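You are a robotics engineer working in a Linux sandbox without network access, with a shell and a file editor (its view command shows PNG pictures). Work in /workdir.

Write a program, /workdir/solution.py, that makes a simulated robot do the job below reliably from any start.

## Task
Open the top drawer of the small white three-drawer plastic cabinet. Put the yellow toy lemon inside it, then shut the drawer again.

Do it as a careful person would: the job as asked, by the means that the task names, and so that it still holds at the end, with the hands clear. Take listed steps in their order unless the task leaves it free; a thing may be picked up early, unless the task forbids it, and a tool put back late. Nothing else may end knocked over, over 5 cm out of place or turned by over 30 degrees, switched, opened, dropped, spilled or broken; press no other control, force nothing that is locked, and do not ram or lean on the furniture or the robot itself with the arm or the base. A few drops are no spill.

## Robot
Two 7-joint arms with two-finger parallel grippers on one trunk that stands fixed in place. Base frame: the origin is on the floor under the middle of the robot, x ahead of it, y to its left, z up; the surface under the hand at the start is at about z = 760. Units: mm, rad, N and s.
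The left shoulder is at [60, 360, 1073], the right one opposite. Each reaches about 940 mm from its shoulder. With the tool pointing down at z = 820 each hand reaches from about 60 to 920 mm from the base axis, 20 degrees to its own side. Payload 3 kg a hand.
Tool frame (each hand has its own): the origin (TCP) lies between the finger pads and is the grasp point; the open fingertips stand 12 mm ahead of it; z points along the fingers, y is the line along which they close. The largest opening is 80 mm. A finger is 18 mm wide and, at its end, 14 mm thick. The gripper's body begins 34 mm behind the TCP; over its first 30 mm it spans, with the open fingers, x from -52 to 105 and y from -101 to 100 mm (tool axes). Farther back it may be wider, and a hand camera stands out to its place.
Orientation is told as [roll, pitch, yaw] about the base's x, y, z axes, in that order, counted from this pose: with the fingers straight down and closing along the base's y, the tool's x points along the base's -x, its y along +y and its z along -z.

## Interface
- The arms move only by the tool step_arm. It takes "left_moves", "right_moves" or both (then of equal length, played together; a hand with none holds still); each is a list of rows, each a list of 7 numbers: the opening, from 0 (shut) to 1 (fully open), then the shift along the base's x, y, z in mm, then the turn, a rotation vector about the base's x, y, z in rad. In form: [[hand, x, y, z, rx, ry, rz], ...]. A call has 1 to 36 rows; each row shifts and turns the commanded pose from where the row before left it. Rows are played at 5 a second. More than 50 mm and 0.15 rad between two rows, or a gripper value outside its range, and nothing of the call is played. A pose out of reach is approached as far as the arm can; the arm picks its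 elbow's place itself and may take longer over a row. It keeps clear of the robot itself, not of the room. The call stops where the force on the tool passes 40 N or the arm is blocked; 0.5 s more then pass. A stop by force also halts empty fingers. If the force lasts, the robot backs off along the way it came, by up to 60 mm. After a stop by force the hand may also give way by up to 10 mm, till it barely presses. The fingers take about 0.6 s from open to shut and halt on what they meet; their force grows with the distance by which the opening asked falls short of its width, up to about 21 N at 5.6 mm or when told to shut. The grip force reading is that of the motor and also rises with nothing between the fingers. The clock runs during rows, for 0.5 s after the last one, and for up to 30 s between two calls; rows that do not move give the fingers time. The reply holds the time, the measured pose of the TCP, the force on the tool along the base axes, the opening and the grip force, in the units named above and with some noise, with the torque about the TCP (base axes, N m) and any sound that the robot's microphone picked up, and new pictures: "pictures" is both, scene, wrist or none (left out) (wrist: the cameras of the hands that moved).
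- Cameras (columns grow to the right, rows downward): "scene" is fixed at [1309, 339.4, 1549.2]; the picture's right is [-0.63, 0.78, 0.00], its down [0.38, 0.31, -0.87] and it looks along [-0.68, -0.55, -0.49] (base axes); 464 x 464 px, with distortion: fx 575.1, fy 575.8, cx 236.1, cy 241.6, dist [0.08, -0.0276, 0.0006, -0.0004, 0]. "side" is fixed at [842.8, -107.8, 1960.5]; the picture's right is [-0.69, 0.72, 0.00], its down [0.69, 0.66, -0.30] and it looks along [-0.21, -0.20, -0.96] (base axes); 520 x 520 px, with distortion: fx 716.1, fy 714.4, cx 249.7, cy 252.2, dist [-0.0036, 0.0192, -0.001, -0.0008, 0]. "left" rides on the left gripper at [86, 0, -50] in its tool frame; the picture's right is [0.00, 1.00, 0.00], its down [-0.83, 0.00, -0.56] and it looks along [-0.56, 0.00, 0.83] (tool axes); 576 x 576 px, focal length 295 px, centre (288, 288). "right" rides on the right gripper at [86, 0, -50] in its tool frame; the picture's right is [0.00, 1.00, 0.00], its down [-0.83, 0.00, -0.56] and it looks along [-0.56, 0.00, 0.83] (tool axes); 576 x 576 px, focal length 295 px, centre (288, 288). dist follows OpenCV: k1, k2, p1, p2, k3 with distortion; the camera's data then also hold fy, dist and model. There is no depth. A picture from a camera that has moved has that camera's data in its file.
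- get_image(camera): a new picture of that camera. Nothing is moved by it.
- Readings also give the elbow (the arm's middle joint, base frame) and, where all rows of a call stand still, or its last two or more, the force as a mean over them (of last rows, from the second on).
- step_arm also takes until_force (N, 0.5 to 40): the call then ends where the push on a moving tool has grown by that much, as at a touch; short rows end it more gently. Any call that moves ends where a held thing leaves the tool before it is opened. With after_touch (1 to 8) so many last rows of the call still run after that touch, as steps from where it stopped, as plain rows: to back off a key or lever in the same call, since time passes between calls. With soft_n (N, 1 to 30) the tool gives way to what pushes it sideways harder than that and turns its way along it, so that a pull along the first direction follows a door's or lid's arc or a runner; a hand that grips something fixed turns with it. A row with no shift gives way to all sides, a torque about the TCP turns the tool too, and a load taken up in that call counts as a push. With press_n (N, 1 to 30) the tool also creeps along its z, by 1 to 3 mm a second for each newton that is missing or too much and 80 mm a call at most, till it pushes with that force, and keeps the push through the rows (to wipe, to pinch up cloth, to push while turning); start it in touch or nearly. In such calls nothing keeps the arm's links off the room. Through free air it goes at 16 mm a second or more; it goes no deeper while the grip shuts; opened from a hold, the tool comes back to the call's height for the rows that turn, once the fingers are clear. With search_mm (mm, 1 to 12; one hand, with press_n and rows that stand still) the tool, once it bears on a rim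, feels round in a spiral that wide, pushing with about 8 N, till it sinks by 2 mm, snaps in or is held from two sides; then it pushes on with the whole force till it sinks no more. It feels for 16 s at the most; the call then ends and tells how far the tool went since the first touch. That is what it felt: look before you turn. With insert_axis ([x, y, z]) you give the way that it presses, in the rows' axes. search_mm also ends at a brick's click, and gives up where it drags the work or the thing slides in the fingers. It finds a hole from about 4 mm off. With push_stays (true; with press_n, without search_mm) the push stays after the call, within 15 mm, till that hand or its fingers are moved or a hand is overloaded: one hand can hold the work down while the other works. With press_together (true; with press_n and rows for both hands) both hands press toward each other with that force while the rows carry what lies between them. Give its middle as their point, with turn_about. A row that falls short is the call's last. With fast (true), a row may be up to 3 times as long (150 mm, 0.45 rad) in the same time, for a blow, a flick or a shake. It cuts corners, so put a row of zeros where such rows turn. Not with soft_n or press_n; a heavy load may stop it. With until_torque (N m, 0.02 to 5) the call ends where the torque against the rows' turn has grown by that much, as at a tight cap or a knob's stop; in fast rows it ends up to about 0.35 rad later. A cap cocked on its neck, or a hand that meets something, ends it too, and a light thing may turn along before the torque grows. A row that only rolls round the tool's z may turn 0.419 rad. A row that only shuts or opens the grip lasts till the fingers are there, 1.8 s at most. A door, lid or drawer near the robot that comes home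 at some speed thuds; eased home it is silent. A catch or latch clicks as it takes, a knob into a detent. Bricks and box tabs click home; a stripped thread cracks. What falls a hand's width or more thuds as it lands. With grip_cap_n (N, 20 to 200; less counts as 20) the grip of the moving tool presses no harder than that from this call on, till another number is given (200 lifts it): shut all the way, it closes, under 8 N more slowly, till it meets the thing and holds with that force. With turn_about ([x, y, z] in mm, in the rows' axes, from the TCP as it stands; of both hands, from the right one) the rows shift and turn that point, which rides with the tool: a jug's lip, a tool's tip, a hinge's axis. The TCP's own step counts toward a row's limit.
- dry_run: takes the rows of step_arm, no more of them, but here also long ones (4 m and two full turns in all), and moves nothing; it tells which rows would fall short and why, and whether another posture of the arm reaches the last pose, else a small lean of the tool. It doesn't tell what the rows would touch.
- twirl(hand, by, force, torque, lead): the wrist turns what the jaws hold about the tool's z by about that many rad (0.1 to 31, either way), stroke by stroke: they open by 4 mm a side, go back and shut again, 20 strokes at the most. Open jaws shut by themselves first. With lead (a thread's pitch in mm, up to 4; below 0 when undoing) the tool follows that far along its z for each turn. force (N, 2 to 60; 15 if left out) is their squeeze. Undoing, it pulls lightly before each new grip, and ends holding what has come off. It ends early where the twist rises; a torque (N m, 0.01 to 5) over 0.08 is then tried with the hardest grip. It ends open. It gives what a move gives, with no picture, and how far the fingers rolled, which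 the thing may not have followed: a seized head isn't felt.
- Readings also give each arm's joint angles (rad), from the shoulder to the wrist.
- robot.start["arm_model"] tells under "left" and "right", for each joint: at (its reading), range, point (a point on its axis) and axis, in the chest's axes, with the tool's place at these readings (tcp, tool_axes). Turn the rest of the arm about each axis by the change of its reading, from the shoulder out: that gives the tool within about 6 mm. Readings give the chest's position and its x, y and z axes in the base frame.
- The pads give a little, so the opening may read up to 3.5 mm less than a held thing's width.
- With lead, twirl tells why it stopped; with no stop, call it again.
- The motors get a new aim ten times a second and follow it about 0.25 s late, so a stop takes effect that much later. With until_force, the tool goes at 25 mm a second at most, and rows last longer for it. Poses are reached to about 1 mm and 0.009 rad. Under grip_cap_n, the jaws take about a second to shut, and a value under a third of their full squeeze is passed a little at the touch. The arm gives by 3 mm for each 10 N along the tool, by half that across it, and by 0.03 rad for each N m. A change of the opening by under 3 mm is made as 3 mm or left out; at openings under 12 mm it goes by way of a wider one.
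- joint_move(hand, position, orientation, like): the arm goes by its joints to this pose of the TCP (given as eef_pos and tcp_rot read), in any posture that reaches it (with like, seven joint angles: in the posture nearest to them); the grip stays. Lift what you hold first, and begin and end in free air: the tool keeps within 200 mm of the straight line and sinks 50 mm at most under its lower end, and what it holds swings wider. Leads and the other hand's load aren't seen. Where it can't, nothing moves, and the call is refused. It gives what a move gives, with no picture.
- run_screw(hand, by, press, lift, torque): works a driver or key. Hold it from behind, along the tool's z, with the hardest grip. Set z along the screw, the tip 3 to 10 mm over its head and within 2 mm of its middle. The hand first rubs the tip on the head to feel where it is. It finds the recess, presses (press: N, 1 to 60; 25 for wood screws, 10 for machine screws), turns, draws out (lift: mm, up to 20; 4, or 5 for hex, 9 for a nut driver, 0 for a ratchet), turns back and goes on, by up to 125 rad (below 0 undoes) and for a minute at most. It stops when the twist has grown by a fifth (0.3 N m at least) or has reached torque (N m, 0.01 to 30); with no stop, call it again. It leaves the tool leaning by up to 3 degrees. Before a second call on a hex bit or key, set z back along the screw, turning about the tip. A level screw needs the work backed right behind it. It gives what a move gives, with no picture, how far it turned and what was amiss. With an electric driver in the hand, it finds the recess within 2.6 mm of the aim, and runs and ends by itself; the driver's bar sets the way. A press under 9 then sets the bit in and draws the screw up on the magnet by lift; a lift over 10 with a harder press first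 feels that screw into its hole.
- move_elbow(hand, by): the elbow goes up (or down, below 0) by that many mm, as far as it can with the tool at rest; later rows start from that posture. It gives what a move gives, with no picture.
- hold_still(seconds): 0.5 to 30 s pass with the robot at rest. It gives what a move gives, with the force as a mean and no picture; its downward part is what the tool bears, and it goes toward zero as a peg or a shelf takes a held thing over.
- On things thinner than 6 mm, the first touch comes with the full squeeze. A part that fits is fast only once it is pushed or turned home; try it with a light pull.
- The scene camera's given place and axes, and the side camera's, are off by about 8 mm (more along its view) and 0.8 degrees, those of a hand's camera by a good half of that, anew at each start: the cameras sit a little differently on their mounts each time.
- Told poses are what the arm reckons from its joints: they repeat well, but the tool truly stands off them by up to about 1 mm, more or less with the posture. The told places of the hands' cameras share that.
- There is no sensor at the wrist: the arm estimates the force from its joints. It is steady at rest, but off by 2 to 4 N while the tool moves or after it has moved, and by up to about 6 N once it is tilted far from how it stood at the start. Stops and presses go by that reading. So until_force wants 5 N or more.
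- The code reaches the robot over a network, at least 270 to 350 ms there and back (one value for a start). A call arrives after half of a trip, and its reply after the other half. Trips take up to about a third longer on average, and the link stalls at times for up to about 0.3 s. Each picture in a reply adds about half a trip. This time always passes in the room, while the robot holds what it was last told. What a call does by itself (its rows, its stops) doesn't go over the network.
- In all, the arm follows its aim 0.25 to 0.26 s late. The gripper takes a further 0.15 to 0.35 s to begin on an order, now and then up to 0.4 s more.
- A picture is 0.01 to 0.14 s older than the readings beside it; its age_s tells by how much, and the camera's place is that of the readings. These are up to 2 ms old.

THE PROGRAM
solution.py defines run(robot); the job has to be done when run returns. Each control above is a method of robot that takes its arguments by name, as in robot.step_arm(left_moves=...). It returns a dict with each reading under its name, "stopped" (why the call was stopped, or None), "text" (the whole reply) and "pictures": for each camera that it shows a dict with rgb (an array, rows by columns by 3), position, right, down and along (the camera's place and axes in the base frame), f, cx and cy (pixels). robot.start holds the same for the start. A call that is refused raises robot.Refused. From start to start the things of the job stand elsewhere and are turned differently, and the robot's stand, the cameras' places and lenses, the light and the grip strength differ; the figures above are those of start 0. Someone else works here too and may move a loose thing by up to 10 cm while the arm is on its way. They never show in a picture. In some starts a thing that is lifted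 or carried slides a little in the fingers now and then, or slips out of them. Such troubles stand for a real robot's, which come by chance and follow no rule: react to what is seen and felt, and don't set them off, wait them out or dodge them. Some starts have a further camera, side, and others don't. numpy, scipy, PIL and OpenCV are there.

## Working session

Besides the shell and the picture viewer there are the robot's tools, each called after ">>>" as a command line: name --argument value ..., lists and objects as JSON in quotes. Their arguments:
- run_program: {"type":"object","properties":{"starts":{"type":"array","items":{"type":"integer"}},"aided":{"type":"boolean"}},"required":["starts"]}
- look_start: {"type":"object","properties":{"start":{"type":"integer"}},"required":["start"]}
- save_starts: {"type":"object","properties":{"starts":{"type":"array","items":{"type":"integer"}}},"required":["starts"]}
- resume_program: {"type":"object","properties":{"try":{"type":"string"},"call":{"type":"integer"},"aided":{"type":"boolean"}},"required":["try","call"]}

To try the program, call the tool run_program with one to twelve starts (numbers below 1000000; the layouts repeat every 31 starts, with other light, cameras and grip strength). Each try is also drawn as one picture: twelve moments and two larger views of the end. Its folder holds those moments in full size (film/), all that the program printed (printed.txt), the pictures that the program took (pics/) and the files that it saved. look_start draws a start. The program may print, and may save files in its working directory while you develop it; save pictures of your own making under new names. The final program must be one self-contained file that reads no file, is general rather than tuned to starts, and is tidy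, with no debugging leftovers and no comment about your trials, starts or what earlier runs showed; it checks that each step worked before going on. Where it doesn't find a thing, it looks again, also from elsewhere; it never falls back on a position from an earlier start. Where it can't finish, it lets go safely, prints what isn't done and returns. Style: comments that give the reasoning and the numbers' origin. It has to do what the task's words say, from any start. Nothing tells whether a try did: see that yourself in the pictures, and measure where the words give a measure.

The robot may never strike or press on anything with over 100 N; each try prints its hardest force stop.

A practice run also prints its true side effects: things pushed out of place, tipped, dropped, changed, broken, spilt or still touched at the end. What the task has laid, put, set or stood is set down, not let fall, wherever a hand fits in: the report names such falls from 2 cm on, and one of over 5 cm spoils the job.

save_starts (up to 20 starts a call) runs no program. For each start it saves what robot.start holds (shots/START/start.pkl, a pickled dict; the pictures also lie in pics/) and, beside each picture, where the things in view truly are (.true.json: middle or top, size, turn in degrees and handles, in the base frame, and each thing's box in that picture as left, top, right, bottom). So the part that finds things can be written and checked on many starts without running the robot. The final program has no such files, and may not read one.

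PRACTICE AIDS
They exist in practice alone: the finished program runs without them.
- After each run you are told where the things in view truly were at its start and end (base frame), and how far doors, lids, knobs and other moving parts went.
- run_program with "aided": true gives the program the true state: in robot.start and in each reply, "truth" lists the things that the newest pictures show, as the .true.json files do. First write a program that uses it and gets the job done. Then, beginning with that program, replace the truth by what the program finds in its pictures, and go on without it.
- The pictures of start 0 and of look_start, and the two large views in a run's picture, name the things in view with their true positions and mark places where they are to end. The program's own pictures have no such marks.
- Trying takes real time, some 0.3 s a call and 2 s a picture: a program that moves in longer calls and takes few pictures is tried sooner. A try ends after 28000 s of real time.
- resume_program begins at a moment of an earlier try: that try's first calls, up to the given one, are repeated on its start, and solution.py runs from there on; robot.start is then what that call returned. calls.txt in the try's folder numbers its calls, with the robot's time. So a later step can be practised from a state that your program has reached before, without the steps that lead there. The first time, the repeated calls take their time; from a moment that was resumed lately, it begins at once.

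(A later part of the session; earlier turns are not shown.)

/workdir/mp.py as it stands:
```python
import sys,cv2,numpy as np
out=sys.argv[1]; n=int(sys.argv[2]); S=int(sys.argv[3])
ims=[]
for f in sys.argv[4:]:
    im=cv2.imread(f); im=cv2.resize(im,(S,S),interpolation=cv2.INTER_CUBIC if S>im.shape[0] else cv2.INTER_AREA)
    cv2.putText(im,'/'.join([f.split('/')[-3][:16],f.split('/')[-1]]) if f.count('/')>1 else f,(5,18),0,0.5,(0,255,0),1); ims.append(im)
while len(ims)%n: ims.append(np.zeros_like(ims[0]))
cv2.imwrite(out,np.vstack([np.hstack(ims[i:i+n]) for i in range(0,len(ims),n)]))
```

>>> run_program --starts '[1,2,4,7,9,10,11,22]' --aided true

```text
start 1: the program ran to its end; ended at 24 s after 9 calls; force stops 0; side effects: none; picture: runs/006_start1/film.png
truly, at the start (base frame, mm): top plastic drawer middle [1052.0, -284.0, 976.0], slid to 0.0 (shut 0.0, open 210.0); toy lemon middle [499.0, -247.0, 785.0], turned -140.0 degrees; top plastic drawer inside top [1020.0, -248.0, 963.0], turned -138.0 degrees; camera pan head middle [423.0, -452.0, 1215.0], turned to -0.0 degrees (shut 0.0, open 35.0); side depth camera middle [441.0, -437.0, 1262.0], turned to 27.0 degrees (shut 0.0, open 55.0); pan lock knob middle [430.0, -473.0, 1212.0], turned to 0.0 degrees (shut 0.0, open 90.0); side camera cable middle [407.0, -528.0, 922.0]; memory stick middle [339.0, -379.0, 839.0], turned -90.0 degrees; recorder cable plug middle [334.0, -439.0, 839.0], turned -90.0 degrees; recorder power switch middle [279.0, -379.0, 824.0], turned to -11.0 degrees (shut -11.0, open 11.0); camera recorder middle [305.0, -445.0, 791.0], turned -90.0 degrees; record button middle [279.0, -505.0, 823.0], slid to -0.0 (shut 0.0, open 2.0); small screwdriver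 middle [736.0, 48.0, 767.0], turned -43.0 degrees; toy eggplant middle [572.0, 3.0, 776.0], turned -81.0 degrees
truly, at the end (base frame, mm): top plastic drawer middle [1052.0, -284.0, 976.0], slid to 0.0 (shut 0.0, open 210.0); toy lemon middle [499.0, -247.0, 785.0], turned -140.0 degrees; top plastic drawer inside top [1020.0, -248.0, 963.0], turned -138.0 degrees; small plastic cabinet middle [1054.0, -286.0, 918.0], turned -138.0 degrees; middle plastic drawer middle [1052.0, -284.0, 896.0], slid to 0.0 (shut 0.0, open 210.0); toy pepper middle [824.0, -107.0, 782.0], turned -114.0 degrees; shim block middle [1045.0, -111.0, 775.0], turned -134.0 degrees; bottom plastic drawer middle [1052.0, -284.0, 815.0], slid to 0.0 (shut 0.0, open 210.0); shim block middle [881.0, -283.0, 775.0], turned -128.0 degrees; coffee pod middle [744.0, -193.0, 782.0], turned -65.0 degrees; small play cup middle [977.0, 63.0, 790.0], turned -90.0 degrees; marker middle [731.0, -72.0, 769.0], turned -124.0 degrees; marker cap middle [704.0, -113.0, 769.0], turned -124.0 degrees; flat wooden bar middle [830.0, 76.0, 767.0], turned -63.0 degrees; marker cap middle [890.0, 139.0, 769.0], turned -7.0 degrees; toy carrot middle [636.0, -78.0, 780.0], turned -20.0 degrees
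truly, parts that move: top plastic drawer slides from 0 (shut) to 210 (open) mm: 0 at the start, 0 to 0 on the way, 0 at the end; camera pan head turns from 0 (shut) to 35 (open) degrees: -0 at the start, -0 to -0 on the way, -0 at the end; side depth camera turns from 0 (shut) to 55 (open) degrees: 27 at the start, 27 to 27 on the way, 27 at the end; pan lock knob turns from 0 (shut) to 90 (open) degrees: 0 at the start, 0 to 0 on the way, 0 at the end; recorder power switch turns from -11 (shut) to 11 (open) degrees: -11 at the start, -11 to -11 on the way, -11 at the end; record button slides from 0 (shut) to 2 (open) mm: -0 at the start, -0 to -0 on the way, -0 at the end; middle plastic drawer slides from 0 (shut) to 210 (open) mm: 0 at the start, 0 to 0 on the way, 0 at the end; bottom plastic drawer slides from 0 (shut) to 210 (open) mm: 0 at the start, 0 to 0 on the way, 0 at the end
left t 2.8 p [ 430.2  329.6 1249. ] rot [-0.005, -0.001, -0.607] F [-1.1, 0.0, -0.1] o 80.0 0.0 q [ 0.24 -0.58 -0.12  2.17 -0.06  1.55 -0.46] el [-39.0, 393.9, 1382.1] stop None err 1.1
right t 5.3 p [ 525.7 -150.1 1160.7] rot [-0.002, -0.002, -0.002] F [-0.5, -1.7, -0.2] o 80.0 0.1 q [ 0.14 -0.17  0.26  2.02  0.04  1.28  0.39] el [82.9, -334.8, 1398.0] stop None err 0.4
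right t 7.1 p [ 430.1 -120.3 1250. ] rot [0.002, 0.0, -0.262] F [-0.1, -0.9, -1.4] o 80.0 0.1 q [ 0.17 -0.39  0.32  2.    0.12  1.52  0.72] el [8.0, -342.0, 1394.9] stop None err 0.3
right t 9.7 p [ 660.   -99.8 1229.5] rot [0.0, 0.004, -0.697] F [-0.3, -0.6, -0.6] o 80.0 0.1 q [ 0.16  0.36  0.34  1.19 -0.11  1.61  1.17] el [237.9, -304.2, 1340.9] stop None err 0.5
right t 12.7 p [ 809.3  -43.4 1142.2] rot [0.002, -0.527, -0.663] F [0.1, -2.4, -0.1] o 80.0 0.0 q [ 0.49  0.99  0.07  0.47 -0.54  1.48  1.18] el [330.0, -207.9, 1178.0] stop None err 1.9
right t 15.3 p [ 850.9 -116.1 1163.3] rot [-0.004, -0.526, -0.26] F [-0.5, -3.6, -0.6] o 80.0 0.0 q [ 0.29  0.74  0.13  0.9  -0.44  1.1   0.74] el [318.9, -271.9, 1250.9] stop None err 1.7
right t 19.6 p [ 853.8  -33.3 1083.4] rot [-1.134, -0.002, 0.868] F [0.3, -3.1, 0.3] o 80.0 0.0 q [ 0.64  1.03 -0.17  0.73 -1.02  1.18  0.03] el [320.1, -185.0, 1164.0] stop None err 1.7
right t 21.4 p [ 879.6  -88.6 1023.2] rot [-1.574, 0.001, 1.002] F [-1.3, -3.9, 0.3] o 80.0 0.0 q [ 0.74  1.03 -0.47  1.09 -1.5   0.94  0.58] el [313.3, -177.9, 1172.9] stop None err 1.3
right t 23.5 p [ 915.6 -131.6 1023. ] rot [-1.567, 0.004, 0.99] F [-0.1, -3.4, 1.2] o 36.0 0.1 q [ 0.63  1.1  -0.46  0.95 -1.48  0.88  0.52] el [336.0, -202.9, 1148.9] stop None err 0.7

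start 2: the program ran to its end; ended at 21 s after 9 calls; force stops 0; side effects: none; picture: runs/006_start2/film.png
truly, at the start (base frame, mm): top plastic drawer middle [1052.0, -284.0, 976.0], slid to 0.0 (shut 0.0, open 210.0); toy lemon middle [494.0, -105.0, 785.0], turned 36.0 degrees; side depth camera middle [441.0, -437.0, 1262.0], turned to 27.0 degrees (shut 0.0, open 55.0); side camera plug middle [466.0, -462.0, 1231.0], turned -90.0 degrees; pan lock knob middle [430.0, -473.0, 1212.0], turned to 0.0 degrees (shut 0.0, open 90.0); side camera cable middle [407.0, -528.0, 922.0]
truly, at the end (base frame, mm): top plastic drawer middle [1052.0, -284.0, 976.0], slid to 0.0 (shut 0.0, open 210.0); toy lemon middle [494.0, -105.0, 785.0], turned 36.0 degrees; top plastic drawer inside top [1020.0, -248.0, 963.0], turned -138.0 degrees; small plastic cabinet middle [1054.0, -286.0, 918.0], turned -138.0 degrees; middle plastic drawer middle [1052.0, -284.0, 896.0], slid to 0.0 (shut 0.0, open 210.0); toy pepper middle [824.0, -107.0, 782.0], turned -114.0 degrees; shim block middle [1045.0, -111.0, 775.0], turned -134.0 degrees; bottom plastic drawer middle [1052.0, -284.0, 815.0], slid to 0.0 (shut 0.0, open 210.0); shim block middle [881.0, -283.0, 775.0], turned -128.0 degrees; coffee pod middle [744.0, -193.0, 782.0], turned -65.0 degrees; small play cup middle [977.0, 63.0, 790.0], turned -90.0 degrees; marker middle [731.0, -72.0, 769.0], turned -124.0 degrees; marker cap middle [704.0, -113.0, 769.0], turned -124.0 degrees; flat wooden bar middle [830.0, 76.0, 767.0], turned -63.0 degrees; marker cap middle [890.0, 139.0, 769.0], turned -7.0 degrees; toy carrot middle [636.0, -78.0, 780.0], turned -20.0 degrees
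truly, parts that move: top plastic drawer slides from 0 (shut) to 210 (open) mm: 0 at the start, 0 to 0 on the way, 0 at the end; side depth camera turns from 0 (shut) to 55 (open) degrees: 27 at the start, 27 to 27 on the way, 27 at the end; pan lock knob turns from 0 (shut) to 90 (open) degrees: 0 at the start, 0 to 0 on the way, 0 at the end; middle plastic drawer slides from 0 (shut) to 210 (open) mm: 0 at the start, 0 to 0 on the way, 0 at the end; bottom plastic drawer slides from 0 (shut) to 210 (open) mm: 0 at the start, 0 to 0 on the way, 0 at the end
left t 2.3 p [ 429.3  330.2 1249.8] rot [-0.004, 0.002, -0.614] F [0.6, -1.8, 1.7] o 80.1 0.0 q [ 0.33 -0.59 -0.18  2.17 -0.1   1.56 -0.43] el [-37.1, 407.8, 1381.0] stop None err 0.8
right t 4.1 p [ 546.  -149.4 1252.3] rot [-0.002, 0.0, 0.0] F [0.4, 0.2, 1.5] o 80.1 0.0 q [ 0.16 -0.09  0.24  1.71  0.02  1.52  0.39] el [108.1, -333.0, 1395.2] stop None err 1.3
right t 5.8 p [ 431.1 -120.1 1249.4] rot [0.002, 0.003, -0.268] F [1.2, 0.7, -0.1] o 80.1 0.0 q [ 0.19 -0.38  0.3   1.99  0.12  1.52  0.74] el [10.8, -343.9, 1396.1] stop None err 1.3
right t 8.2 p [ 659.8  -99.8 1230.2] rot [-0.002, 0.002, -0.693] F [-0.4, 1.4, 0.9] o 80.1 0.1 q [ 0.18  0.36  0.31  1.19 -0.11  1.61  1.16] el [238.1, -302.0, 1341.0] stop None err 0.3
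right t 11.1 p [ 809.3  -43.8 1141.9] rot [0.002, -0.527, -0.658] F [0.3, 0.2, -0.4] o 80.1 0.1 q [ 0.48  0.98  0.11  0.49 -0.58  1.48  1.19] el [329.0, -210.0, 1182.1] stop None err 2.1
right t 13.3 p [ 851.1 -116.7 1165. ] rot [0.002, -0.522, -0.272] F [-0.4, 1.0, 0.3] o 80.1 0.1 q [ 0.27  0.75  0.16  0.88 -0.46  1.12  0.76] el [320.9, -272.9, 1248.9] stop None err 2.7
right t 16.9 p [ 854.5  -30.8 1083.2] rot [-1.138, 0.002, 0.88] F [0.1, -1.5, 0.7] o 80.1 0.0 q [ 0.63  1.03 -0.14  0.74 -1.05  1.18  0.03] el [320.1, -186.0, 1166.1] stop None err 1.0
right t 18.9 p [ 879.   -90.6 1022.8] rot [-1.571, -0.004, 0.995] F [0.3, -2.4, 0.9] o 80.1 0.0 q [ 0.73  1.02 -0.44  1.09 -1.52  0.95  0.58] el [314.1, -181.0, 1175.1] stop None err 0.8
right t 20.8 p [ 916.1 -130.6 1023. ] rot [-1.564, 0.007, 0.988] F [0.0, -2.6, -0.1] o 36.0 0.1 q [ 0.62  1.1  -0.43  0.94 -1.49  0.89  0.51] el [338.0, -205.0, 1147.8] stop None err 0.5

start 4: the program ran to its end; ended at 22 s after 9 calls; force stops 0; side effects: none; picture: runs/006_start4/film.png
truly, at the start (base frame, mm): top plastic drawer middle [1052.0, -284.0, 976.0], slid to 0.0 (shut 0.0, open 210.0); toy lemon middle [519.0, -340.0, 785.0], turned 117.0 degrees; top plastic drawer inside top [1020.0, -248.0, 963.0], turned -138.0 degrees; side depth camera middle [441.0, -437.0, 1262.0], turned to 27.0 degrees (shut 0.0, open 55.0); camera pan head middle [423.0, -452.0, 1215.0], turned to -0.0 degrees (shut 0.0, open 35.0); pan lock knob middle [430.0, -473.0, 1212.0], turned to 0.0 degrees (shut 0.0, open 90.0); side camera plug middle [466.0, -462.0, 1231.0], turned -90.0 degrees; side camera cable middle [406.0, -528.0, 922.0]; memory stick middle [339.0, -379.0, 839.0], turned -90.0 degrees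; small screwdriver middle [736.0, 47.0, 767.0], turned -43.0 degrees; recorder cable plug middle [334.0, -439.0, 839.0], turned -90.0 degrees; toy eggplant middle [572.0, 3.0, 776.0], turned -81.0 degrees; recorder power switch middle [279.0, -379.0, 824.0], turned to -11.0 degrees (shut -11.0, open 11.0); marker middle [841.0, 145.0, 769.0], turned -7.0 degrees; flat wooden bar middle [830.0, 76.0, 767.0], turned -63.0 degrees
truly, at the end (base frame, mm): top plastic drawer middle [1052.0, -284.0, 976.0], slid to 0.0 (shut 0.0, open 210.0); toy lemon middle [519.0, -340.0, 785.0], turned 117.0 degrees; top plastic drawer inside top [1020.0, -248.0, 963.0], turned -138.0 degrees; small plastic cabinet middle [1054.0, -286.0, 918.0], turned -138.0 degrees; middle plastic drawer middle [1052.0, -284.0, 896.0], slid to 0.0 (shut 0.0, open 210.0); toy pepper middle [824.0, -107.0, 782.0], turned -114.0 degrees; shim block middle [1045.0, -111.0, 775.0], turned -134.0 degrees; bottom plastic drawer middle [1052.0, -284.0, 815.0], slid to 0.0 (shut 0.0, open 210.0); shim block middle [881.0, -283.0, 775.0], turned -128.0 degrees; coffee pod middle [744.0, -193.0, 782.0], turned -65.0 degrees; small play cup middle [977.0, 63.0, 790.0], turned -90.0 degrees; marker middle [731.0, -72.0, 769.0], turned -124.0 degrees; marker cap middle [704.0, -113.0, 769.0], turned -124.0 degrees; flat wooden bar middle [830.0, 76.0, 767.0], turned -63.0 degrees; marker cap middle [890.0, 139.0, 769.0], turned -7.0 degrees; toy carrot middle [636.0, -78.0, 780.0], turned -20.0 degrees
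truly, parts that move: top plastic drawer slides from 0 (shut) to 210 (open) mm: 0 at the start, 0 to 0 on the way, 0 at the end; side depth camera turns from 0 (shut) to 55 (open) degrees: 27 at the start, 27 to 27 on the way, 27 at the end; camera pan head turns from 0 (shut) to 35 (open) degrees: -0 at the start, -0 to -0 on the way, -0 at the end; pan lock knob turns from 0 (shut) to 90 (open) degrees: 0 at the start, 0 to 0 on the way, 0 at the end; recorder power switch turns from -11 (shut) to 11 (open) degrees: -11 at the start, -11 to -11 on the way, -11 at the end; middle plastic drawer slides from 0 (shut) to 210 (open) mm: 0 at the start, 0 to 0 on the way, 0 at the end; bottom plastic drawer slides from 0 (shut) to 210 (open) mm: 0 at the start, 0 to 0 on the way, 0 at the end
left t 2.8 p [ 429.3  330.9 1248.5] rot [-0.003, -0.003, -0.613] F [0.3, 0.0, -1.5] o 80.0 0.1 q [ 0.18 -0.58 -0.08  2.17 -0.04  1.55 -0.49] el [-42.0, 385.2, 1382.0] stop None err 1.9
right t 4.8 p [ 373.7 -150.1 1243.4] rot [-0.003, 0.002, 0.002] F [-1.7, -0.1, 0.3] o 80.0 0.1 q [ 0.11 -0.6   0.35  2.17  0.19  1.55  0.39] el [-57.1, -344.0, 1376.9] stop None err 1.3
right t 6.3 p [ 430.9 -120.4 1249.5] rot [0.004, 0.002, -0.267] F [-1.2, 0.3, 0.3] o 80.0 0.1 q [ 0.02 -0.41  0.44  1.99  0.17  1.52  0.68] el [1.9, -325.9, 1393.2] stop None err 1.1
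right t 8.7 p [ 659.8 -100.1 1230.7] rot [-0.002, 0.002, -0.693] F [1.1, 0.2, 1.0] o 80.0 0.1 q [ 0.05  0.38  0.48  1.18 -0.17  1.62  1.19] el [243.0, -312.1, 1339.0] stop None err 0.7
right t 11.8 p [ 809.1  -43.5 1141.9] rot [0.002, -0.529, -0.661] F [-0.2, 0.5, 0.7] o 80.0 0.0 q [ 0.46  1.02  0.21  0.41 -0.67  1.51  1.19] el [330.9, -204.9, 1168.9] stop None err 2.2
right t 13.8 p [ 850.4 -115.5 1163.8] rot [-0.007, -0.523, -0.26] F [-0.8, 0.0, -0.6] o 80.0 0.0 q [ 0.16  0.77  0.39  0.88 -0.64  1.16  0.8 ] el [326.1, -285.0, 1246.8] stop None err 1.7
right t 17.4 p [ 854.6  -31.6 1083.6] rot [-1.128, -0.002, 0.871] F [0.1, 0.5, 1.1] o 80.0 0.1 q [ 0.56  1.04  0.04  0.7  -1.19  1.23  0.04] el [326.0, -192.1, 1159.9] stop None err 0.8
right t 19.3 p [ 878.1  -89.5 1023.2] rot [-1.573, 0.0, 0.997] F [1.2, 1.7, -0.1] o 80.0 0.1 q [ 0.59  0.98 -0.19  1.1  -1.7   1.06  0.58] el [323.1, -200.0, 1181.0] stop None err 1.1
right t 21.3 p [ 916.  -131.8 1022.7] rot [-1.571, 0.002, 0.991] F [-0.2, 1.6, -0.7] o 36.3 0.0 q [ 0.51  1.07 -0.2   0.95 -1.69  0.98  0.53] el [344.0, -221.3, 1154.1] stop None err 1.0

start 7: the program ran to its end; ended at 22 s after 9 calls; force stops 0; side effects: none; picture: runs/006_start7/film.png
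truly, at the start (base frame, mm): top plastic drawer middle [1052.0, -334.0, 976.0], slid to 0.0 (shut 0.0, open 210.0); toy lemon middle [618.0, -388.0, 785.0], turned 89.0 degrees; camera pan head middle [423.0, -502.0, 1215.0], turned to -0.0 degrees (shut 0.0, open 35.0); side depth camera middle [441.0, -487.0, 1262.0], turned to 27.0 degrees (shut 0.0, open 55.0); side camera plug middle [466.0, -512.0, 1231.0], turned -90.0 degrees; side camera cable middle [406.0, -578.0, 922.0]; memory stick middle [339.0, -429.0, 839.0], turned -90.0 degrees; recorder cable plug middle [334.0, -489.0, 839.0], turned -90.0 degrees; recorder power switch middle [279.0, -429.0, 824.0], turned to -11.0 degrees (shut -11.0, open 11.0); camera recorder middle [305.0, -495.0, 791.0], turned -90.0 degrees; record button middle [279.0, -555.0, 823.0], slid to -0.0 (shut 0.0, open 2.0)
truly, at the end (base frame, mm): top plastic drawer middle [1052.0, -334.0, 976.0], slid to 0.0 (shut 0.0, open 210.0); toy lemon middle [618.0, -388.0, 785.0], turned 89.0 degrees; top plastic drawer inside top [1020.0, -298.0, 963.0], turned -138.0 degrees; small plastic cabinet middle [1054.0, -336.0, 918.0], turned -138.0 degrees; middle plastic drawer middle [1052.0, -334.0, 896.0], slid to 0.0 (shut 0.0, open 210.0); toy pepper middle [824.0, -157.0, 782.0], turned -114.0 degrees; shim block middle [1045.0, -161.0, 775.0], turned -134.0 degrees; bottom plastic drawer middle [1052.0, -334.0, 815.0], slid to 0.0 (shut 0.0, open 210.0); shim block middle [881.0, -333.0, 775.0], turned -128.0 degrees; coffee pod middle [744.0, -243.0, 782.0], turned -65.0 degrees; small play cup middle [977.0, 13.0, 790.0], turned -90.0 degrees; marker middle [731.0, -122.0, 769.0], turned -124.0 degrees; marker cap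 middle [704.0, -163.0, 769.0], turned -124.0 degrees; flat wooden bar middle [830.0, 26.0, 767.0], turned -63.0 degrees; toy carrot middle [636.0, -128.0, 780.0], turned -20.0 degrees; marker cap middle [890.0, 89.0, 769.0], turned -7.0 degrees
truly, parts that move: top plastic drawer slides from 0 (shut) to 210 (open) mm: 0 at the start, 0 to 0 on the way, 0 at the end; camera pan head turns from 0 (shut) to 35 (open) degrees: -0 at the start, -0 to -0 on the way, -0 at the end; side depth camera turns from 0 (shut) to 55 (open) degrees: 27 at the start, 27 to 27 on the way, 27 at the end; recorder power switch turns from -11 (shut) to 11 (open) degrees: -11 at the start, -11 to -11 on the way, -11 at the end; record button slides from 0 (shut) to 2 (open) mm: -0 at the start, -0 to -0 on the way, -0 at the end; middle plastic drawer slides from 0 (shut) to 210 (open) mm: 0 at the start, 0 to 0 on the way, 0 at the end; bottom plastic drawer slides from 0 (shut) to 210 (open) mm: 0 at the start, 0 to 0 on the way, 0 at the end
left t 3.1 p [ 429.9  329.  1249.6] rot [0.003, 0.002, -0.609] F [1.4, 0.1, -0.3] o 80.0 0.0 q [ 0.28 -0.58 -0.14  2.17 -0.08  1.55 -0.44] el [-38.0, 400.7, 1381.9] stop None err 1.1
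right t 5.2 p [ 444.3 -149.5 1171.4] rot [-0.002, 0.0, -0.003] F [0.0, 1.8, 0.6] o 80.0 0.0 q [ 0.18 -0.4   0.28  2.21  0.11  1.32  0.41] el [6.0, -346.9, 1395.0] stop None err 0.5
right t 6.7 p [ 429.2 -120.7 1250.3] rot [0.002, 0.0, -0.262] F [-0.7, -0.2, 0.1] o 80.0 0.1 q [ 0.15 -0.39  0.34  2.    0.13  1.52  0.72] el [7.1, -340.2, 1394.9] stop None err 1.1
right t 9.0 p [ 661.3 -100.2 1230.1] rot [0.0, 0.004, -0.7] F [-2.1, -0.5, -0.1] o 80.0 0.1 q [ 0.14  0.37  0.36  1.18 -0.12  1.62  1.17] el [241.1, -305.1, 1339.1] stop None err 1.3
right t 11.8 p [ 810.8  -93.9 1142.7] rot [0.0, -0.527, -0.658] F [-0.9, 0.7, 0.6] o 80.0 0.0 q [ 0.34  0.73  0.18  0.93 -0.62  1.29  1.24] el [309.9, -254.9, 1255.2] stop None err 0.6
right t 14.4 p [ 848.6 -163.6 1162.7] rot [-0.004, -0.529, -0.262] F [-0.2, 1.9, -2.0] o 80.0 0.0 q [ 0.12  0.64  0.27  1.08 -0.52  1.03  0.75] el [307.8, -306.8, 1278.1] stop None err 2.9
right t 17.7 p [ 854.7  -82.5 1083.2] rot [-1.133, -0.002, 0.869] F [1.0, 0.0, -2.0] o 80.0 0.0 q [ 0.5   0.85  0.    1.02 -1.22  1.12  0.14] el [316.0, -220.0, 1219.3] stop None err 1.0
right t 20.2 p [ 879.5 -140.4 1023.5] rot [-1.569, 0.002, 0.997] F [0.4, 1.1, -0.6] o 80.0 0.1 q [ 0.56  0.9  -0.21  1.24 -1.77  1.    0.66] el [322.1, -217.9, 1207.1] stop None err 0.9
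right t 22.1 p [ 915.1 -181.1 1022.8] rot [-1.567, 0.002, 0.991] F [-1.1, 1.6, 1.0] o 36.5 0.0 q [ 0.47  0.98 -0.23  1.1  -1.76  0.93  0.62] el [341.1, -236.2, 1182.9] stop None err 0.7

start 9: the program ran to its end; ended at 23 s after 9 calls; force stops 0; side effects: none; picture: runs/006_start9/film.png
truly, at the start (base frame, mm): top plastic drawer middle [1052.0, -334.0, 976.0], slid to 0.0 (shut 0.0, open 210.0); toy lemon middle [646.0, -318.0, 785.0], turned 81.0 degrees; top plastic drawer inside top [1020.0, -298.0, 963.0], turned -138.0 degrees; tilt lock knob middle [413.0, -485.0, 1233.0], turned to 0.0 degrees (shut 0.0, open 90.0); camera pan head middle [423.0, -502.0, 1215.0], turned to -0.0 degrees (shut 0.0, open 35.0); side depth camera middle [441.0, -487.0, 1262.0], turned to 27.0 degrees (shut 0.0, open 55.0); pan lock knob middle [430.0, -523.0, 1212.0], turned to 0.0 degrees (shut 0.0, open 90.0); side camera plug middle [466.0, -512.0, 1231.0], turned -90.0 degrees; memory stick middle [339.0, -429.0, 839.0], turned -90.0 degrees; side camera cable middle [407.0, -578.0, 922.0]; recorder power switch middle [279.0, -429.0, 824.0], turned to -11.0 degrees (shut -11.0, open 11.0); recorder cable plug middle [334.0, -489.0, 839.0], turned -90.0 degrees; camera recorder middle [305.0, -495.0, 791.0], turned -90.0 degrees; record button middle [279.0, -555.0, 823.0], slid to -0.0 (shut 0.0, open 2.0)
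truly, at the end (base frame, mm): top plastic drawer middle [1052.0, -334.0, 976.0], slid to 0.0 (shut 0.0, open 210.0); toy lemon middle [646.0, -318.0, 785.0], turned 81.0 degrees; top plastic drawer inside top [1020.0, -298.0, 963.0], turned -138.0 degrees; small plastic cabinet middle [1054.0, -336.0, 918.0], turned -138.0 degrees; middle plastic drawer middle [1052.0, -334.0, 896.0], slid to 0.0 (shut 0.0, open 210.0); toy pepper middle [824.0, -157.0, 782.0], turned -114.0 degrees; shim block middle [1045.0, -161.0, 775.0], turned -134.0 degrees; bottom plastic drawer middle [1052.0, -334.0, 815.0], slid to 0.0 (shut 0.0, open 210.0); shim block middle [881.0, -333.0, 775.0], turned -128.0 degrees; coffee pod middle [744.0, -243.0, 782.0], turned -65.0 degrees; small play cup middle [977.0, 13.0, 790.0], turned -90.0 degrees; marker middle [731.0, -122.0, 769.0], turned -124.0 degrees; marker cap middle [704.0, -163.0, 769.0], turned -124.0 degrees; flat wooden bar middle [830.0, 26.0, 767.0], turned -63.0 degrees; marker cap middle [890.0, 89.0, 769.0], turned -7.0 degrees; toy carrot middle [636.0, -128.0, 780.0], turned -20.0 degrees
truly, parts that move: top plastic drawer slides from 0 (shut) to 210 (open) mm: 0 at the start, 0 to 0 on the way, 0 at the end; tilt lock knob turns from 0 (shut) to 90 (open) degrees: 0 at the start, 0 to 0 on the way, 0 at the end; camera pan head turns from 0 (shut) to 35 (open) degrees: -0 at the start, -0 to -0 on the way, -0 at the end; side depth camera turns from 0 (shut) to 55 (open) degrees: 27 at the start, 27 to 27 on the way, 27 at the end; pan lock knob turns from 0 (shut) to 90 (open) degrees: 0 at the start, 0 to 0 on the way, 0 at the end; recorder power switch turns from -11 (shut) to 11 (open) degrees: -11 at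 the start, -11 to -11 on the way, -11 at the end; record button slides from 0 (shut) to 2 (open) mm: -0 at the start, -0 to -0 on the way, -0 at the end; middle plastic drawer slides from 0 (shut) to 210 (open) mm: 0 at the start, 0 to 0 on the way, 0 at the end
left t 3.5 p [ 430.8  329.8 1250.2] rot [-0.004, 0.0, -0.611] F [-2.3, 0.7, 0.0] o 80.1 0.0 q [ 0.34 -0.58 -0.19  2.16 -0.1   1.56 -0.42] el [-35.0, 411.1, 1381.1] stop None err 0.8
right t 5.5 p [ 366.6 -149.7 1194.2] rot [-0.004, 0.002, -0.002] F [0.2, -0.8, 0.5] o 80.1 0.1 q [ 0.12 -0.64  0.36  2.32  0.21  1.44  0.39] el [-69.9, -347.1, 1372.0] stop None err 0.6
right t 6.9 p [ 430.2 -120.5 1249.9] rot [0.004, -0.003, -0.262] F [0.6, 0.1, -0.8] o 80.1 0.0 q [ 0.02 -0.41  0.44  2.    0.17  1.52  0.68] el [0.0, -326.1, 1392.2] stop None err 0.5
right t 9.3 p [ 659.5  -99.7 1230.8] rot [-0.002, 0.0, -0.7] F [0.0, -0.2, 0.3] o 80.1 0.1 q [ 0.06  0.38  0.48  1.18 -0.17  1.62  1.2 ] el [243.1, -310.9, 1339.0] stop None err 1.0
right t 12.3 p [ 810.9  -93.  1142.9] rot [-0.003, -0.52, -0.66] F [1.7, -1.1, -1.5] o 80.1 0.1 q [ 0.3   0.75  0.28  0.9  -0.68  1.33  1.25] el [314.8, -258.1, 1250.0] stop None err 0.4
right t 14.8 p [ 849.8 -165.5 1162.3] rot [-0.002, -0.527, -0.262] F [1.4, -1.3, -0.8] o 80.1 0.0 q [ 0.03  0.67  0.42  1.07 -0.63  1.06  0.78] el [313.0, -318.1, 1275.2] stop None err 1.3
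right t 19.0 p [ 854.3  -83.2 1083.4] rot [-1.126, 0.003, 0.867] F [1.2, -0.9, -2.7] o 80.1 0.1 q [ 0.43  0.86  0.13  1.02 -1.31  1.16  0.14] el [321.0, -227.9, 1218.0] stop None err 1.6
right t 20.9 p [ 879.4 -139.6 1023.1] rot [-1.574, -0.002, 1.004] F [-0.6, -0.8, -5.6] o 80.1 0.1 q [ 0.48  0.88 -0.09  1.25 -1.86  1.05  0.66] el [325.9, -230.1, 1209.8] stop None err 0.4
right t 22.3 p [ 915.3 -180.5 1022.7] rot [-1.569, 0.006, 0.989] F [-1.0, -0.5, -4.8] o 36.3 0.1 q [ 0.41  0.97 -0.1   1.1  -1.85  0.98  0.6 ] el [346.1, -246.9, 1184.1] stop None err 0.6

start 10: the program ran to its end; ended at 23 s after 9 calls; force stops 0; side effects: none; picture: runs/006_start10/film.png
truly, at the start (base frame, mm): top plastic drawer middle [1052.0, -334.0, 976.0], slid to 0.0 (shut 0.0, open 210.0); toy lemon middle [611.0, -378.0, 785.0], turned -38.0 degrees; side camera plug middle [466.0, -512.0, 1231.0], turned -90.0 degrees; side depth camera middle [441.0, -487.0, 1262.0], turned to 27.0 degrees (shut 0.0, open 55.0); tilt lock knob middle [413.0, -485.0, 1233.0], turned to 0.0 degrees (shut 0.0, open 90.0); camera pan head middle [423.0, -502.0, 1215.0], turned to -0.0 degrees (shut 0.0, open 35.0); side camera cable middle [406.0, -578.0, 922.0]
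truly, at the end (base frame, mm): top plastic drawer middle [1052.0, -334.0, 976.0], slid to 0.0 (shut 0.0, open 210.0); toy lemon middle [611.0, -378.0, 785.0], turned -38.0 degrees; top plastic drawer inside top [1020.0, -298.0, 963.0], turned -138.0 degrees; small plastic cabinet middle [1054.0, -336.0, 918.0], turned -138.0 degrees; middle plastic drawer middle [1052.0, -334.0, 896.0], slid to 0.0 (shut 0.0, open 210.0); toy pepper middle [824.0, -157.0, 782.0], turned -114.0 degrees; shim block middle [1045.0, -161.0, 775.0], turned -134.0 degrees; bottom plastic drawer middle [1052.0, -334.0, 815.0], slid to 0.0 (shut 0.0, open 210.0); shim block middle [881.0, -333.0, 775.0], turned -128.0 degrees; coffee pod middle [744.0, -243.0, 782.0], turned -65.0 degrees; small play cup middle [977.0, 13.0, 790.0], turned -90.0 degrees; marker middle [731.0, -122.0, 769.0], turned -124.0 degrees; marker cap middle [704.0, -163.0, 769.0], turned -124.0 degrees; flat wooden bar middle [830.0, 26.0, 767.0], turned -63.0 degrees; toy carrot middle [636.0, -128.0, 780.0], turned -20.0 degrees; marker cap middle [890.0, 89.0, 769.0], turned -7.0 degrees
truly, parts that move: top plastic drawer slides from 0 (shut) to 210 (open) mm: 0 at the start, 0 to 0 on the way, 0 at the end; side depth camera turns from 0 (shut) to 55 (open) degrees: 27 at the start, 27 to 27 on the way, 27 at the end; tilt lock knob turns from 0 (shut) to 90 (open) degrees: 0 at the start, 0 to 0 on the way, 0 at the end; camera pan head turns from 0 (shut) to 35 (open) degrees: -0 at the start, -0 to -0 on the way, -0 at the end; middle plastic drawer slides from 0 (shut) to 210 (open) mm: 0 at the start, 0 to 0 on the way, 0 at the end; bottom plastic drawer slides from 0 (shut) to 210 (open) mm: 0 at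 the start, 0 to 0 on the way, 0 at the end
left t 2.3 p [ 429.5  330.5 1250.1] rot [-0.004, 0.002, -0.613] F [1.2, -1.5, -0.9] o 80.1 0.1 q [ 0.34 -0.59 -0.18  2.16 -0.1   1.56 -0.43] el [-36.1, 410.0, 1380.9] stop None err 0.7
right t 5.2 p [ 527.4 -150.6 1254.7] rot [-0.001, 0.0, -0.002] F [-1.1, -1.1, -1.0] o 80.1 0.0 q [ 0.12 -0.15  0.28  1.76  0.04  1.52  0.39] el [88.8, -334.0, 1397.1] stop None err 0.7
right t 6.7 p [ 429.4 -119.9 1249.2] rot [0.004, -0.007, -0.263] F [0.3, -1.1, -0.6] o 80.1 0.0 q [ 0.15 -0.4   0.34  2.    0.13  1.51  0.72] el [6.1, -339.9, 1394.0] stop None err 1.0
right t 9.2 p [ 660.5  -99.8 1230.4] rot [-0.005, 0.005, -0.696] F [-0.3, -0.6, -1.6] o 80.1 0.0 q [ 0.15  0.37  0.36  1.18 -0.13  1.62  1.17] el [241.0, -304.0, 1339.0] stop None err 0.7
right t 12.0 p [ 810.8  -94.4 1143.4] rot [0.002, -0.52, -0.665] F [-1.2, -1.6, -1.2] o 80.1 0.1 q [ 0.35  0.73  0.18  0.92 -0.61  1.3   1.24] el [310.0, -254.1, 1253.9] stop None err 1.1
right t 14.7 p [ 848.7 -164.8 1162.7] rot [0.0, -0.527, -0.258] F [-1.1, -2.7, -0.4] o 80.1 0.1 q [ 0.12  0.64  0.28  1.08 -0.52  1.03  0.74] el [308.1, -308.0, 1278.9] stop None err 1.7
right t 18.1 p [ 854.7  -81.8 1084.1] rot [-1.138, 0.001, 0.874] F [-0.5, -2.4, -1.0] o 80.1 0.0 q [ 0.47  0.85  0.06  1.02 -1.27  1.13  0.14] el [318.2, -222.8, 1219.1] stop None err 1.2
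right t 20.7 p [ 879.9 -141.3 1022.4] rot [-1.569, -0.002, 0.994] F [1.6, -2.9, 0.1] o 80.1 0.0 q [ 0.55  0.9  -0.2   1.24 -1.77  1.01  0.66] el [322.0, -219.2, 1206.9] stop None err 1.8
right t 22.8 p [ 915.2 -181.1 1022.4] rot [-1.569, -0.002, 0.995] F [1.5, -2.8, -0.6] o 35.7 0.2 q [ 0.47  0.97 -0.22  1.11 -1.78  0.93  0.63] el [341.9, -237.1, 1184.0] stop None err 0.8

start 11: the program ran to its end; ended at 22 s after 9 calls; force stops 0; side effects: none; picture: runs/006_start11/film.png
truly, at the start (base frame, mm): top plastic drawer middle [1052.0, -334.0, 976.0], slid to 0.0 (shut 0.0, open 210.0); toy lemon middle [512.0, -363.0, 785.0], turned 97.0 degrees; top plastic drawer inside top [1020.0, -298.0, 963.0], turned -138.0 degrees; tilt lock knob middle [413.0, -485.0, 1233.0], turned to 0.0 degrees (shut 0.0, open 90.0); side depth camera middle [441.0, -487.0, 1262.0], turned to 27.0 degrees (shut 0.0, open 55.0); camera pan head middle [423.0, -502.0, 1215.0], turned to -0.0 degrees (shut 0.0, open 35.0); side camera plug middle [466.0, -512.0, 1231.0], turned -90.0 degrees; pan lock knob middle [430.0, -523.0, 1212.0], turned to 0.0 degrees (shut 0.0, open 90.0); memory stick middle [339.0, -429.0, 839.0], turned -90.0 degrees; side camera cable middle [407.0, -578.0, 922.0]; recorder cable plug middle [334.0, -489.0, 839.0], turned -90.0 degrees; recorder power switch middle [279.0, -429.0, 824.0], turned to -11.0 degrees (shut -11.0, open 11.0); camera recorder middle [305.0, -495.0, 791.0], turned -90.0 degrees
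truly, at the end (base frame, mm): top plastic drawer middle [1052.0, -334.0, 976.0], slid to 0.0 (shut 0.0, open 210.0); toy lemon middle [512.0, -363.0, 785.0], turned 97.0 degrees; top plastic drawer inside top [1020.0, -298.0, 963.0], turned -138.0 degrees; small plastic cabinet middle [1054.0, -336.0, 918.0], turned -138.0 degrees; middle plastic drawer middle [1052.0, -334.0, 896.0], slid to 0.0 (shut 0.0, open 210.0); toy pepper middle [824.0, -157.0, 782.0], turned -114.0 degrees; shim block middle [1045.0, -161.0, 775.0], turned -134.0 degrees; bottom plastic drawer middle [1052.0, -334.0, 815.0], slid to 0.0 (shut 0.0, open 210.0); shim block middle [881.0, -333.0, 775.0], turned -128.0 degrees; coffee pod middle [744.0, -243.0, 782.0], turned -65.0 degrees; small play cup middle [977.0, 13.0, 790.0], turned -90.0 degrees; marker middle [731.0, -122.0, 769.0], turned -124.0 degrees; marker cap middle [704.0, -163.0, 769.0], turned -124.0 degrees; flat wooden bar middle [830.0, 26.0, 767.0], turned -63.0 degrees; marker cap middle [890.0, 89.0, 769.0], turned -7.0 degrees; toy carrot middle [636.0, -128.0, 780.0], turned -20.0 degrees
truly, parts that move: top plastic drawer slides from 0 (shut) to 210 (open) mm: 0 at the start, 0 to 0 on the way, 0 at the end; tilt lock knob turns from 0 (shut) to 90 (open) degrees: 0 at the start, 0 to 0 on the way, 0 at the end; side depth camera turns from 0 (shut) to 55 (open) degrees: 27 at the start, 27 to 27 on the way, 27 at the end; camera pan head turns from 0 (shut) to 35 (open) degrees: -0 at the start, -0 to -0 on the way, -0 at the end; pan lock knob turns from 0 (shut) to 90 (open) degrees: 0 at the start, 0 to 0 on the way, 0 at the end; recorder power switch turns from -11 (shut) to 11 (open) degrees: -11 at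 the start, -11 to -11 on the way, -11 at the end; middle plastic drawer slides from 0 (shut) to 210 (open) mm: 0 at the start, 0 to 0 on the way, 0 at the end; bottom plastic drawer slides from 0 (shut) to 210 (open) mm: 0 at the start, 0 to 0 on the way, 0 at the end
left t 2.7 p [ 430.   330.7 1249.4] rot [0.002, -0.005, -0.609] F [1.0, -0.4, -0.2] o 80.0 0.1 q [ 0.34 -0.59 -0.19  2.17 -0.1   1.55 -0.42] el [-38.1, 411.0, 1380.1] stop None err 0.9
right t 4.7 p [ 436.2 -150.  1179.5] rot [-0.002, 0.0, -0.002] F [-0.3, -0.3, 0.0] o 80.0 0.0 q [ 0.14 -0.43  0.31  2.21  0.13  1.35  0.4 ] el [-4.1, -344.0, 1393.1] stop None err 0.4
right t 6.1 p [ 430.2 -120.2 1250.5] rot [0.0, 0.002, -0.262] F [-0.3, 0.3, -1.1] o 80.0 0.1 q [ 0.1  -0.39  0.37  1.99  0.14  1.52  0.71] el [6.0, -334.9, 1393.9] stop None err 0.6
right t 8.6 p [ 660.3  -99.1 1229.7] rot [0.003, -0.004, -0.695] F [-1.1, 0.9, 0.1] o 80.0 0.1 q [ 0.11  0.36  0.4   1.2  -0.14  1.6   1.18] el [239.0, -307.0, 1340.8] stop None err 1.0
right t 11.3 p [ 810.8  -95.3 1143.6] rot [0.002, -0.522, -0.663] F [-2.7, 2.6, 1.2] o 80.0 0.1 q [ 0.33  0.73  0.21  0.92 -0.63  1.31  1.24] el [311.1, -257.1, 1255.0] stop None err 2.0
right t 13.3 p [ 849.1 -166.5 1164.1] rot [-0.005, -0.525, -0.262] F [-2.2, 2.4, 1.9] o 80.0 0.0 q [ 0.1   0.65  0.31  1.07 -0.54  1.04  0.75] el [310.0, -309.9, 1277.1] stop None err 1.1
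right t 16.7 p [ 853.5  -82.2 1082. ] rot [-1.131, 0.001, 0.868] F [-5.9, 2.9, 3.3] o 80.0 0.1 q [ 0.46  0.85  0.08  1.02 -1.28  1.15  0.15] el [319.1, -225.0, 1218.0] stop None err 1.3
right t 19.2 p [ 879.4 -138.1 1022. ] rot [-1.569, -0.003, 0.999] F [-6.8, 3.8, 4.0] o 80.0 0.0 q [ 0.54  0.9  -0.18  1.24 -1.79  1.02  0.66] el [323.0, -220.2, 1207.0] stop None err 2.0
right t 21.8 p [ 916.  -179.5 1022.7] rot [-1.571, 0.002, 0.993] F [-8.0, 3.4, 3.9] o 36.1 0.0 q [ 0.46  0.98 -0.19  1.1  -1.79  0.94  0.62] el [342.9, -239.1, 1181.9] stop None err 1.4

start 22: the program ran to its end; ended at 23 s after 9 calls; force stops 0; side effects: none; picture: runs/006_start22/film.png
truly, at the start (base frame, mm): top plastic drawer middle [1052.0, -384.0, 976.0], slid to 0.0 (shut 0.0, open 210.0); toy lemon middle [506.0, -397.0, 785.0], turned -16.0 degrees; side depth camera middle [441.0, -537.0, 1262.0], turned to 27.0 degrees (shut 0.0, open 55.0); camera pan head middle [423.0, -552.0, 1215.0], turned to -0.0 degrees (shut 0.0, open 35.0); side camera cable middle [407.0, -628.0, 922.0]; memory stick middle [339.0, -479.0, 839.0], turned -90.0 degrees; recorder cable plug middle [334.0, -539.0, 839.0], turned -90.0 degrees
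truly, at the end (base frame, mm): top plastic drawer middle [1052.0, -384.0, 976.0], slid to 0.0 (shut 0.0, open 210.0); toy lemon middle [506.0, -397.0, 785.0], turned -16.0 degrees; top plastic drawer inside top [1020.0, -348.0, 963.0], turned -138.0 degrees; small plastic cabinet middle [1054.0, -386.0, 918.0], turned -138.0 degrees; middle plastic drawer middle [1052.0, -384.0, 896.0], slid to 0.0 (shut 0.0, open 210.0); toy pepper middle [824.0, -207.0, 782.0], turned -114.0 degrees; shim block middle [1045.0, -211.0, 775.0], turned -134.0 degrees; bottom plastic drawer middle [1052.0, -384.0, 815.0], slid to 0.0 (shut 0.0, open 210.0); shim block middle [881.0, -383.0, 775.0], turned -128.0 degrees; coffee pod middle [744.0, -293.0, 782.0], turned -65.0 degrees; small play cup middle [977.0, -37.0, 790.0], turned -90.0 degrees; marker middle [731.0, -172.0, 769.0], turned -124.0 degrees; marker cap middle [704.0, -213.0, 769.0], turned -124.0 degrees; flat wooden bar middle [830.0, -24.0, 767.0], turned -63.0 degrees; marker cap middle [890.0, 39.0, 769.0], turned -7.0 degrees; toy carrot middle [636.0, -178.0, 780.0], turned -20.0 degrees
truly, parts that move: top plastic drawer slides from 0 (shut) to 210 (open) mm: 0 at the start, 0 to 0 on the way, 0 at the end; side depth camera turns from 0 (shut) to 55 (open) degrees: 27 at the start, 27 to 27 on the way, 27 at the end; camera pan head turns from 0 (shut) to 35 (open) degrees: -0 at the start, -0 to -0 on the way, -0 at the end; middle plastic drawer slides from 0 (shut) to 210 (open) mm: 0 at the start, 0 to 0 on the way, 0 at the end; bottom plastic drawer slides from 0 (shut) to 210 (open) mm: 0 at the start, 0 to 0 on the way, 0 at the end
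left t 2.5 p [ 429.5  329.6 1249.7] rot [-0.003, -0.002, -0.613] F [1.9, -0.4, 1.2] o 79.9 0.0 q [ 0.46 -0.61 -0.27  2.17 -0.15  1.56 -0.37] el [-33.0, 431.0, 1378.0] stop None err 0.7
right t 5.8 p [ 543.4 -150.9 1210. ] rot [0.0, 0.0, 0.0] F [-2.8, -0.9, -2.2] o 79.9 0.0 q [ 0.12 -0.12  0.27  1.84  0.03  1.41  0.38] el [99.1, -332.8, 1396.0] stop None err 1.2
right t 8.2 p [ 430.9 -119.3 1249.3] rot [-0.003, 0.0, -0.258] F [-1.5, -2.2, 0.9] o 79.9 0.0 q [ 0.16 -0.38  0.34  1.99  0.12  1.52  0.72] el [10.0, -341.2, 1395.0] stop None err 1.3
right t 11.3 p [ 658.6 -100.  1230.7] rot [0.002, -0.002, -0.704] F [-1.7, -0.6, 0.7] o 79.9 0.0 q [ 0.15  0.35  0.35  1.2  -0.12  1.6   1.18] el [236.0, -305.0, 1343.0] stop None err 1.6
right t 14.3 p [ 811.5 -143.1 1141.8] rot [-0.002, -0.522, -0.66] F [-1.9, 0.3, 1.8] o 79.9 0.0 q [ 0.26  0.62  0.18  1.11 -0.59  1.2   1.21] el [296.9, -280.9, 1283.1] stop None err 1.3
right t 16.0 p [ 848.3 -215.9 1164.1] rot [0.004, -0.52, -0.26] F [-1.3, -0.2, 0.2] o 79.9 0.0 q [ 0.04  0.58  0.27  1.19 -0.47  0.97  0.68] el [298.0, -329.0, 1295.0] stop None err 1.5
right t 19.4 p [ 854.9 -132.9 1081.9] rot [-1.141, -0.004, 0.871] F [-0.5, -1.8, 4.1] o 79.9 0.0 q [ 0.4   0.74  0.06  1.2  -1.32  1.05  0.21] el [312.1, -250.1, 1250.1] stop None err 1.8
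right t 21.2 p [ 879.5 -189.1 1023.5] rot [-1.569, -0.002, 0.997] F [0.7, -1.2, 1.1] o 79.9 0.1 q [ 0.48  0.83 -0.18  1.35 -1.87  0.98  0.73] el [322.0, -241.0, 1227.9] stop None err 0.9
right t 23.1 p [ 915.5 -230.8 1022.9] rot [-1.571, 0.005, 0.997] F [-1.8, 0.3, -0.1] o 35.5 0.1 q [ 0.4   0.91 -0.2   1.2  -1.88  0.9   0.7 ] el [342.1, -257.9, 1202.9] stop None err 0.2
```

```bash
cd /workdir; ls runs/006_start2/pics/*png | tr '\n' ' '; python3 mp.py v/a.png 4 480 $(ls runs/006_start2/pics/*{left,right}.png | grep -v 000_) $(ls runs/006_start7/pics/*right.png | grep -v 000_ | sed -n '1p;3,4p;6p')
```

```text
runs/006_start2/pics/000_left.png runs/006_start2/pics/000_right.png runs/006_start2/pics/000_scene.png runs/006_start2/pics/000_side.png runs/006_start2/pics/001_left.png runs/006_start2/pics/003_right.png runs/006_start2/pics/005_right.png runs/006_start2/pics/006_right.png runs/006_start2/pics/008_right.png runs/006_start2/pics/009_right.png runs/006_start2/pics/011_right.png runs/006_start2/pics/012_right.png 
```

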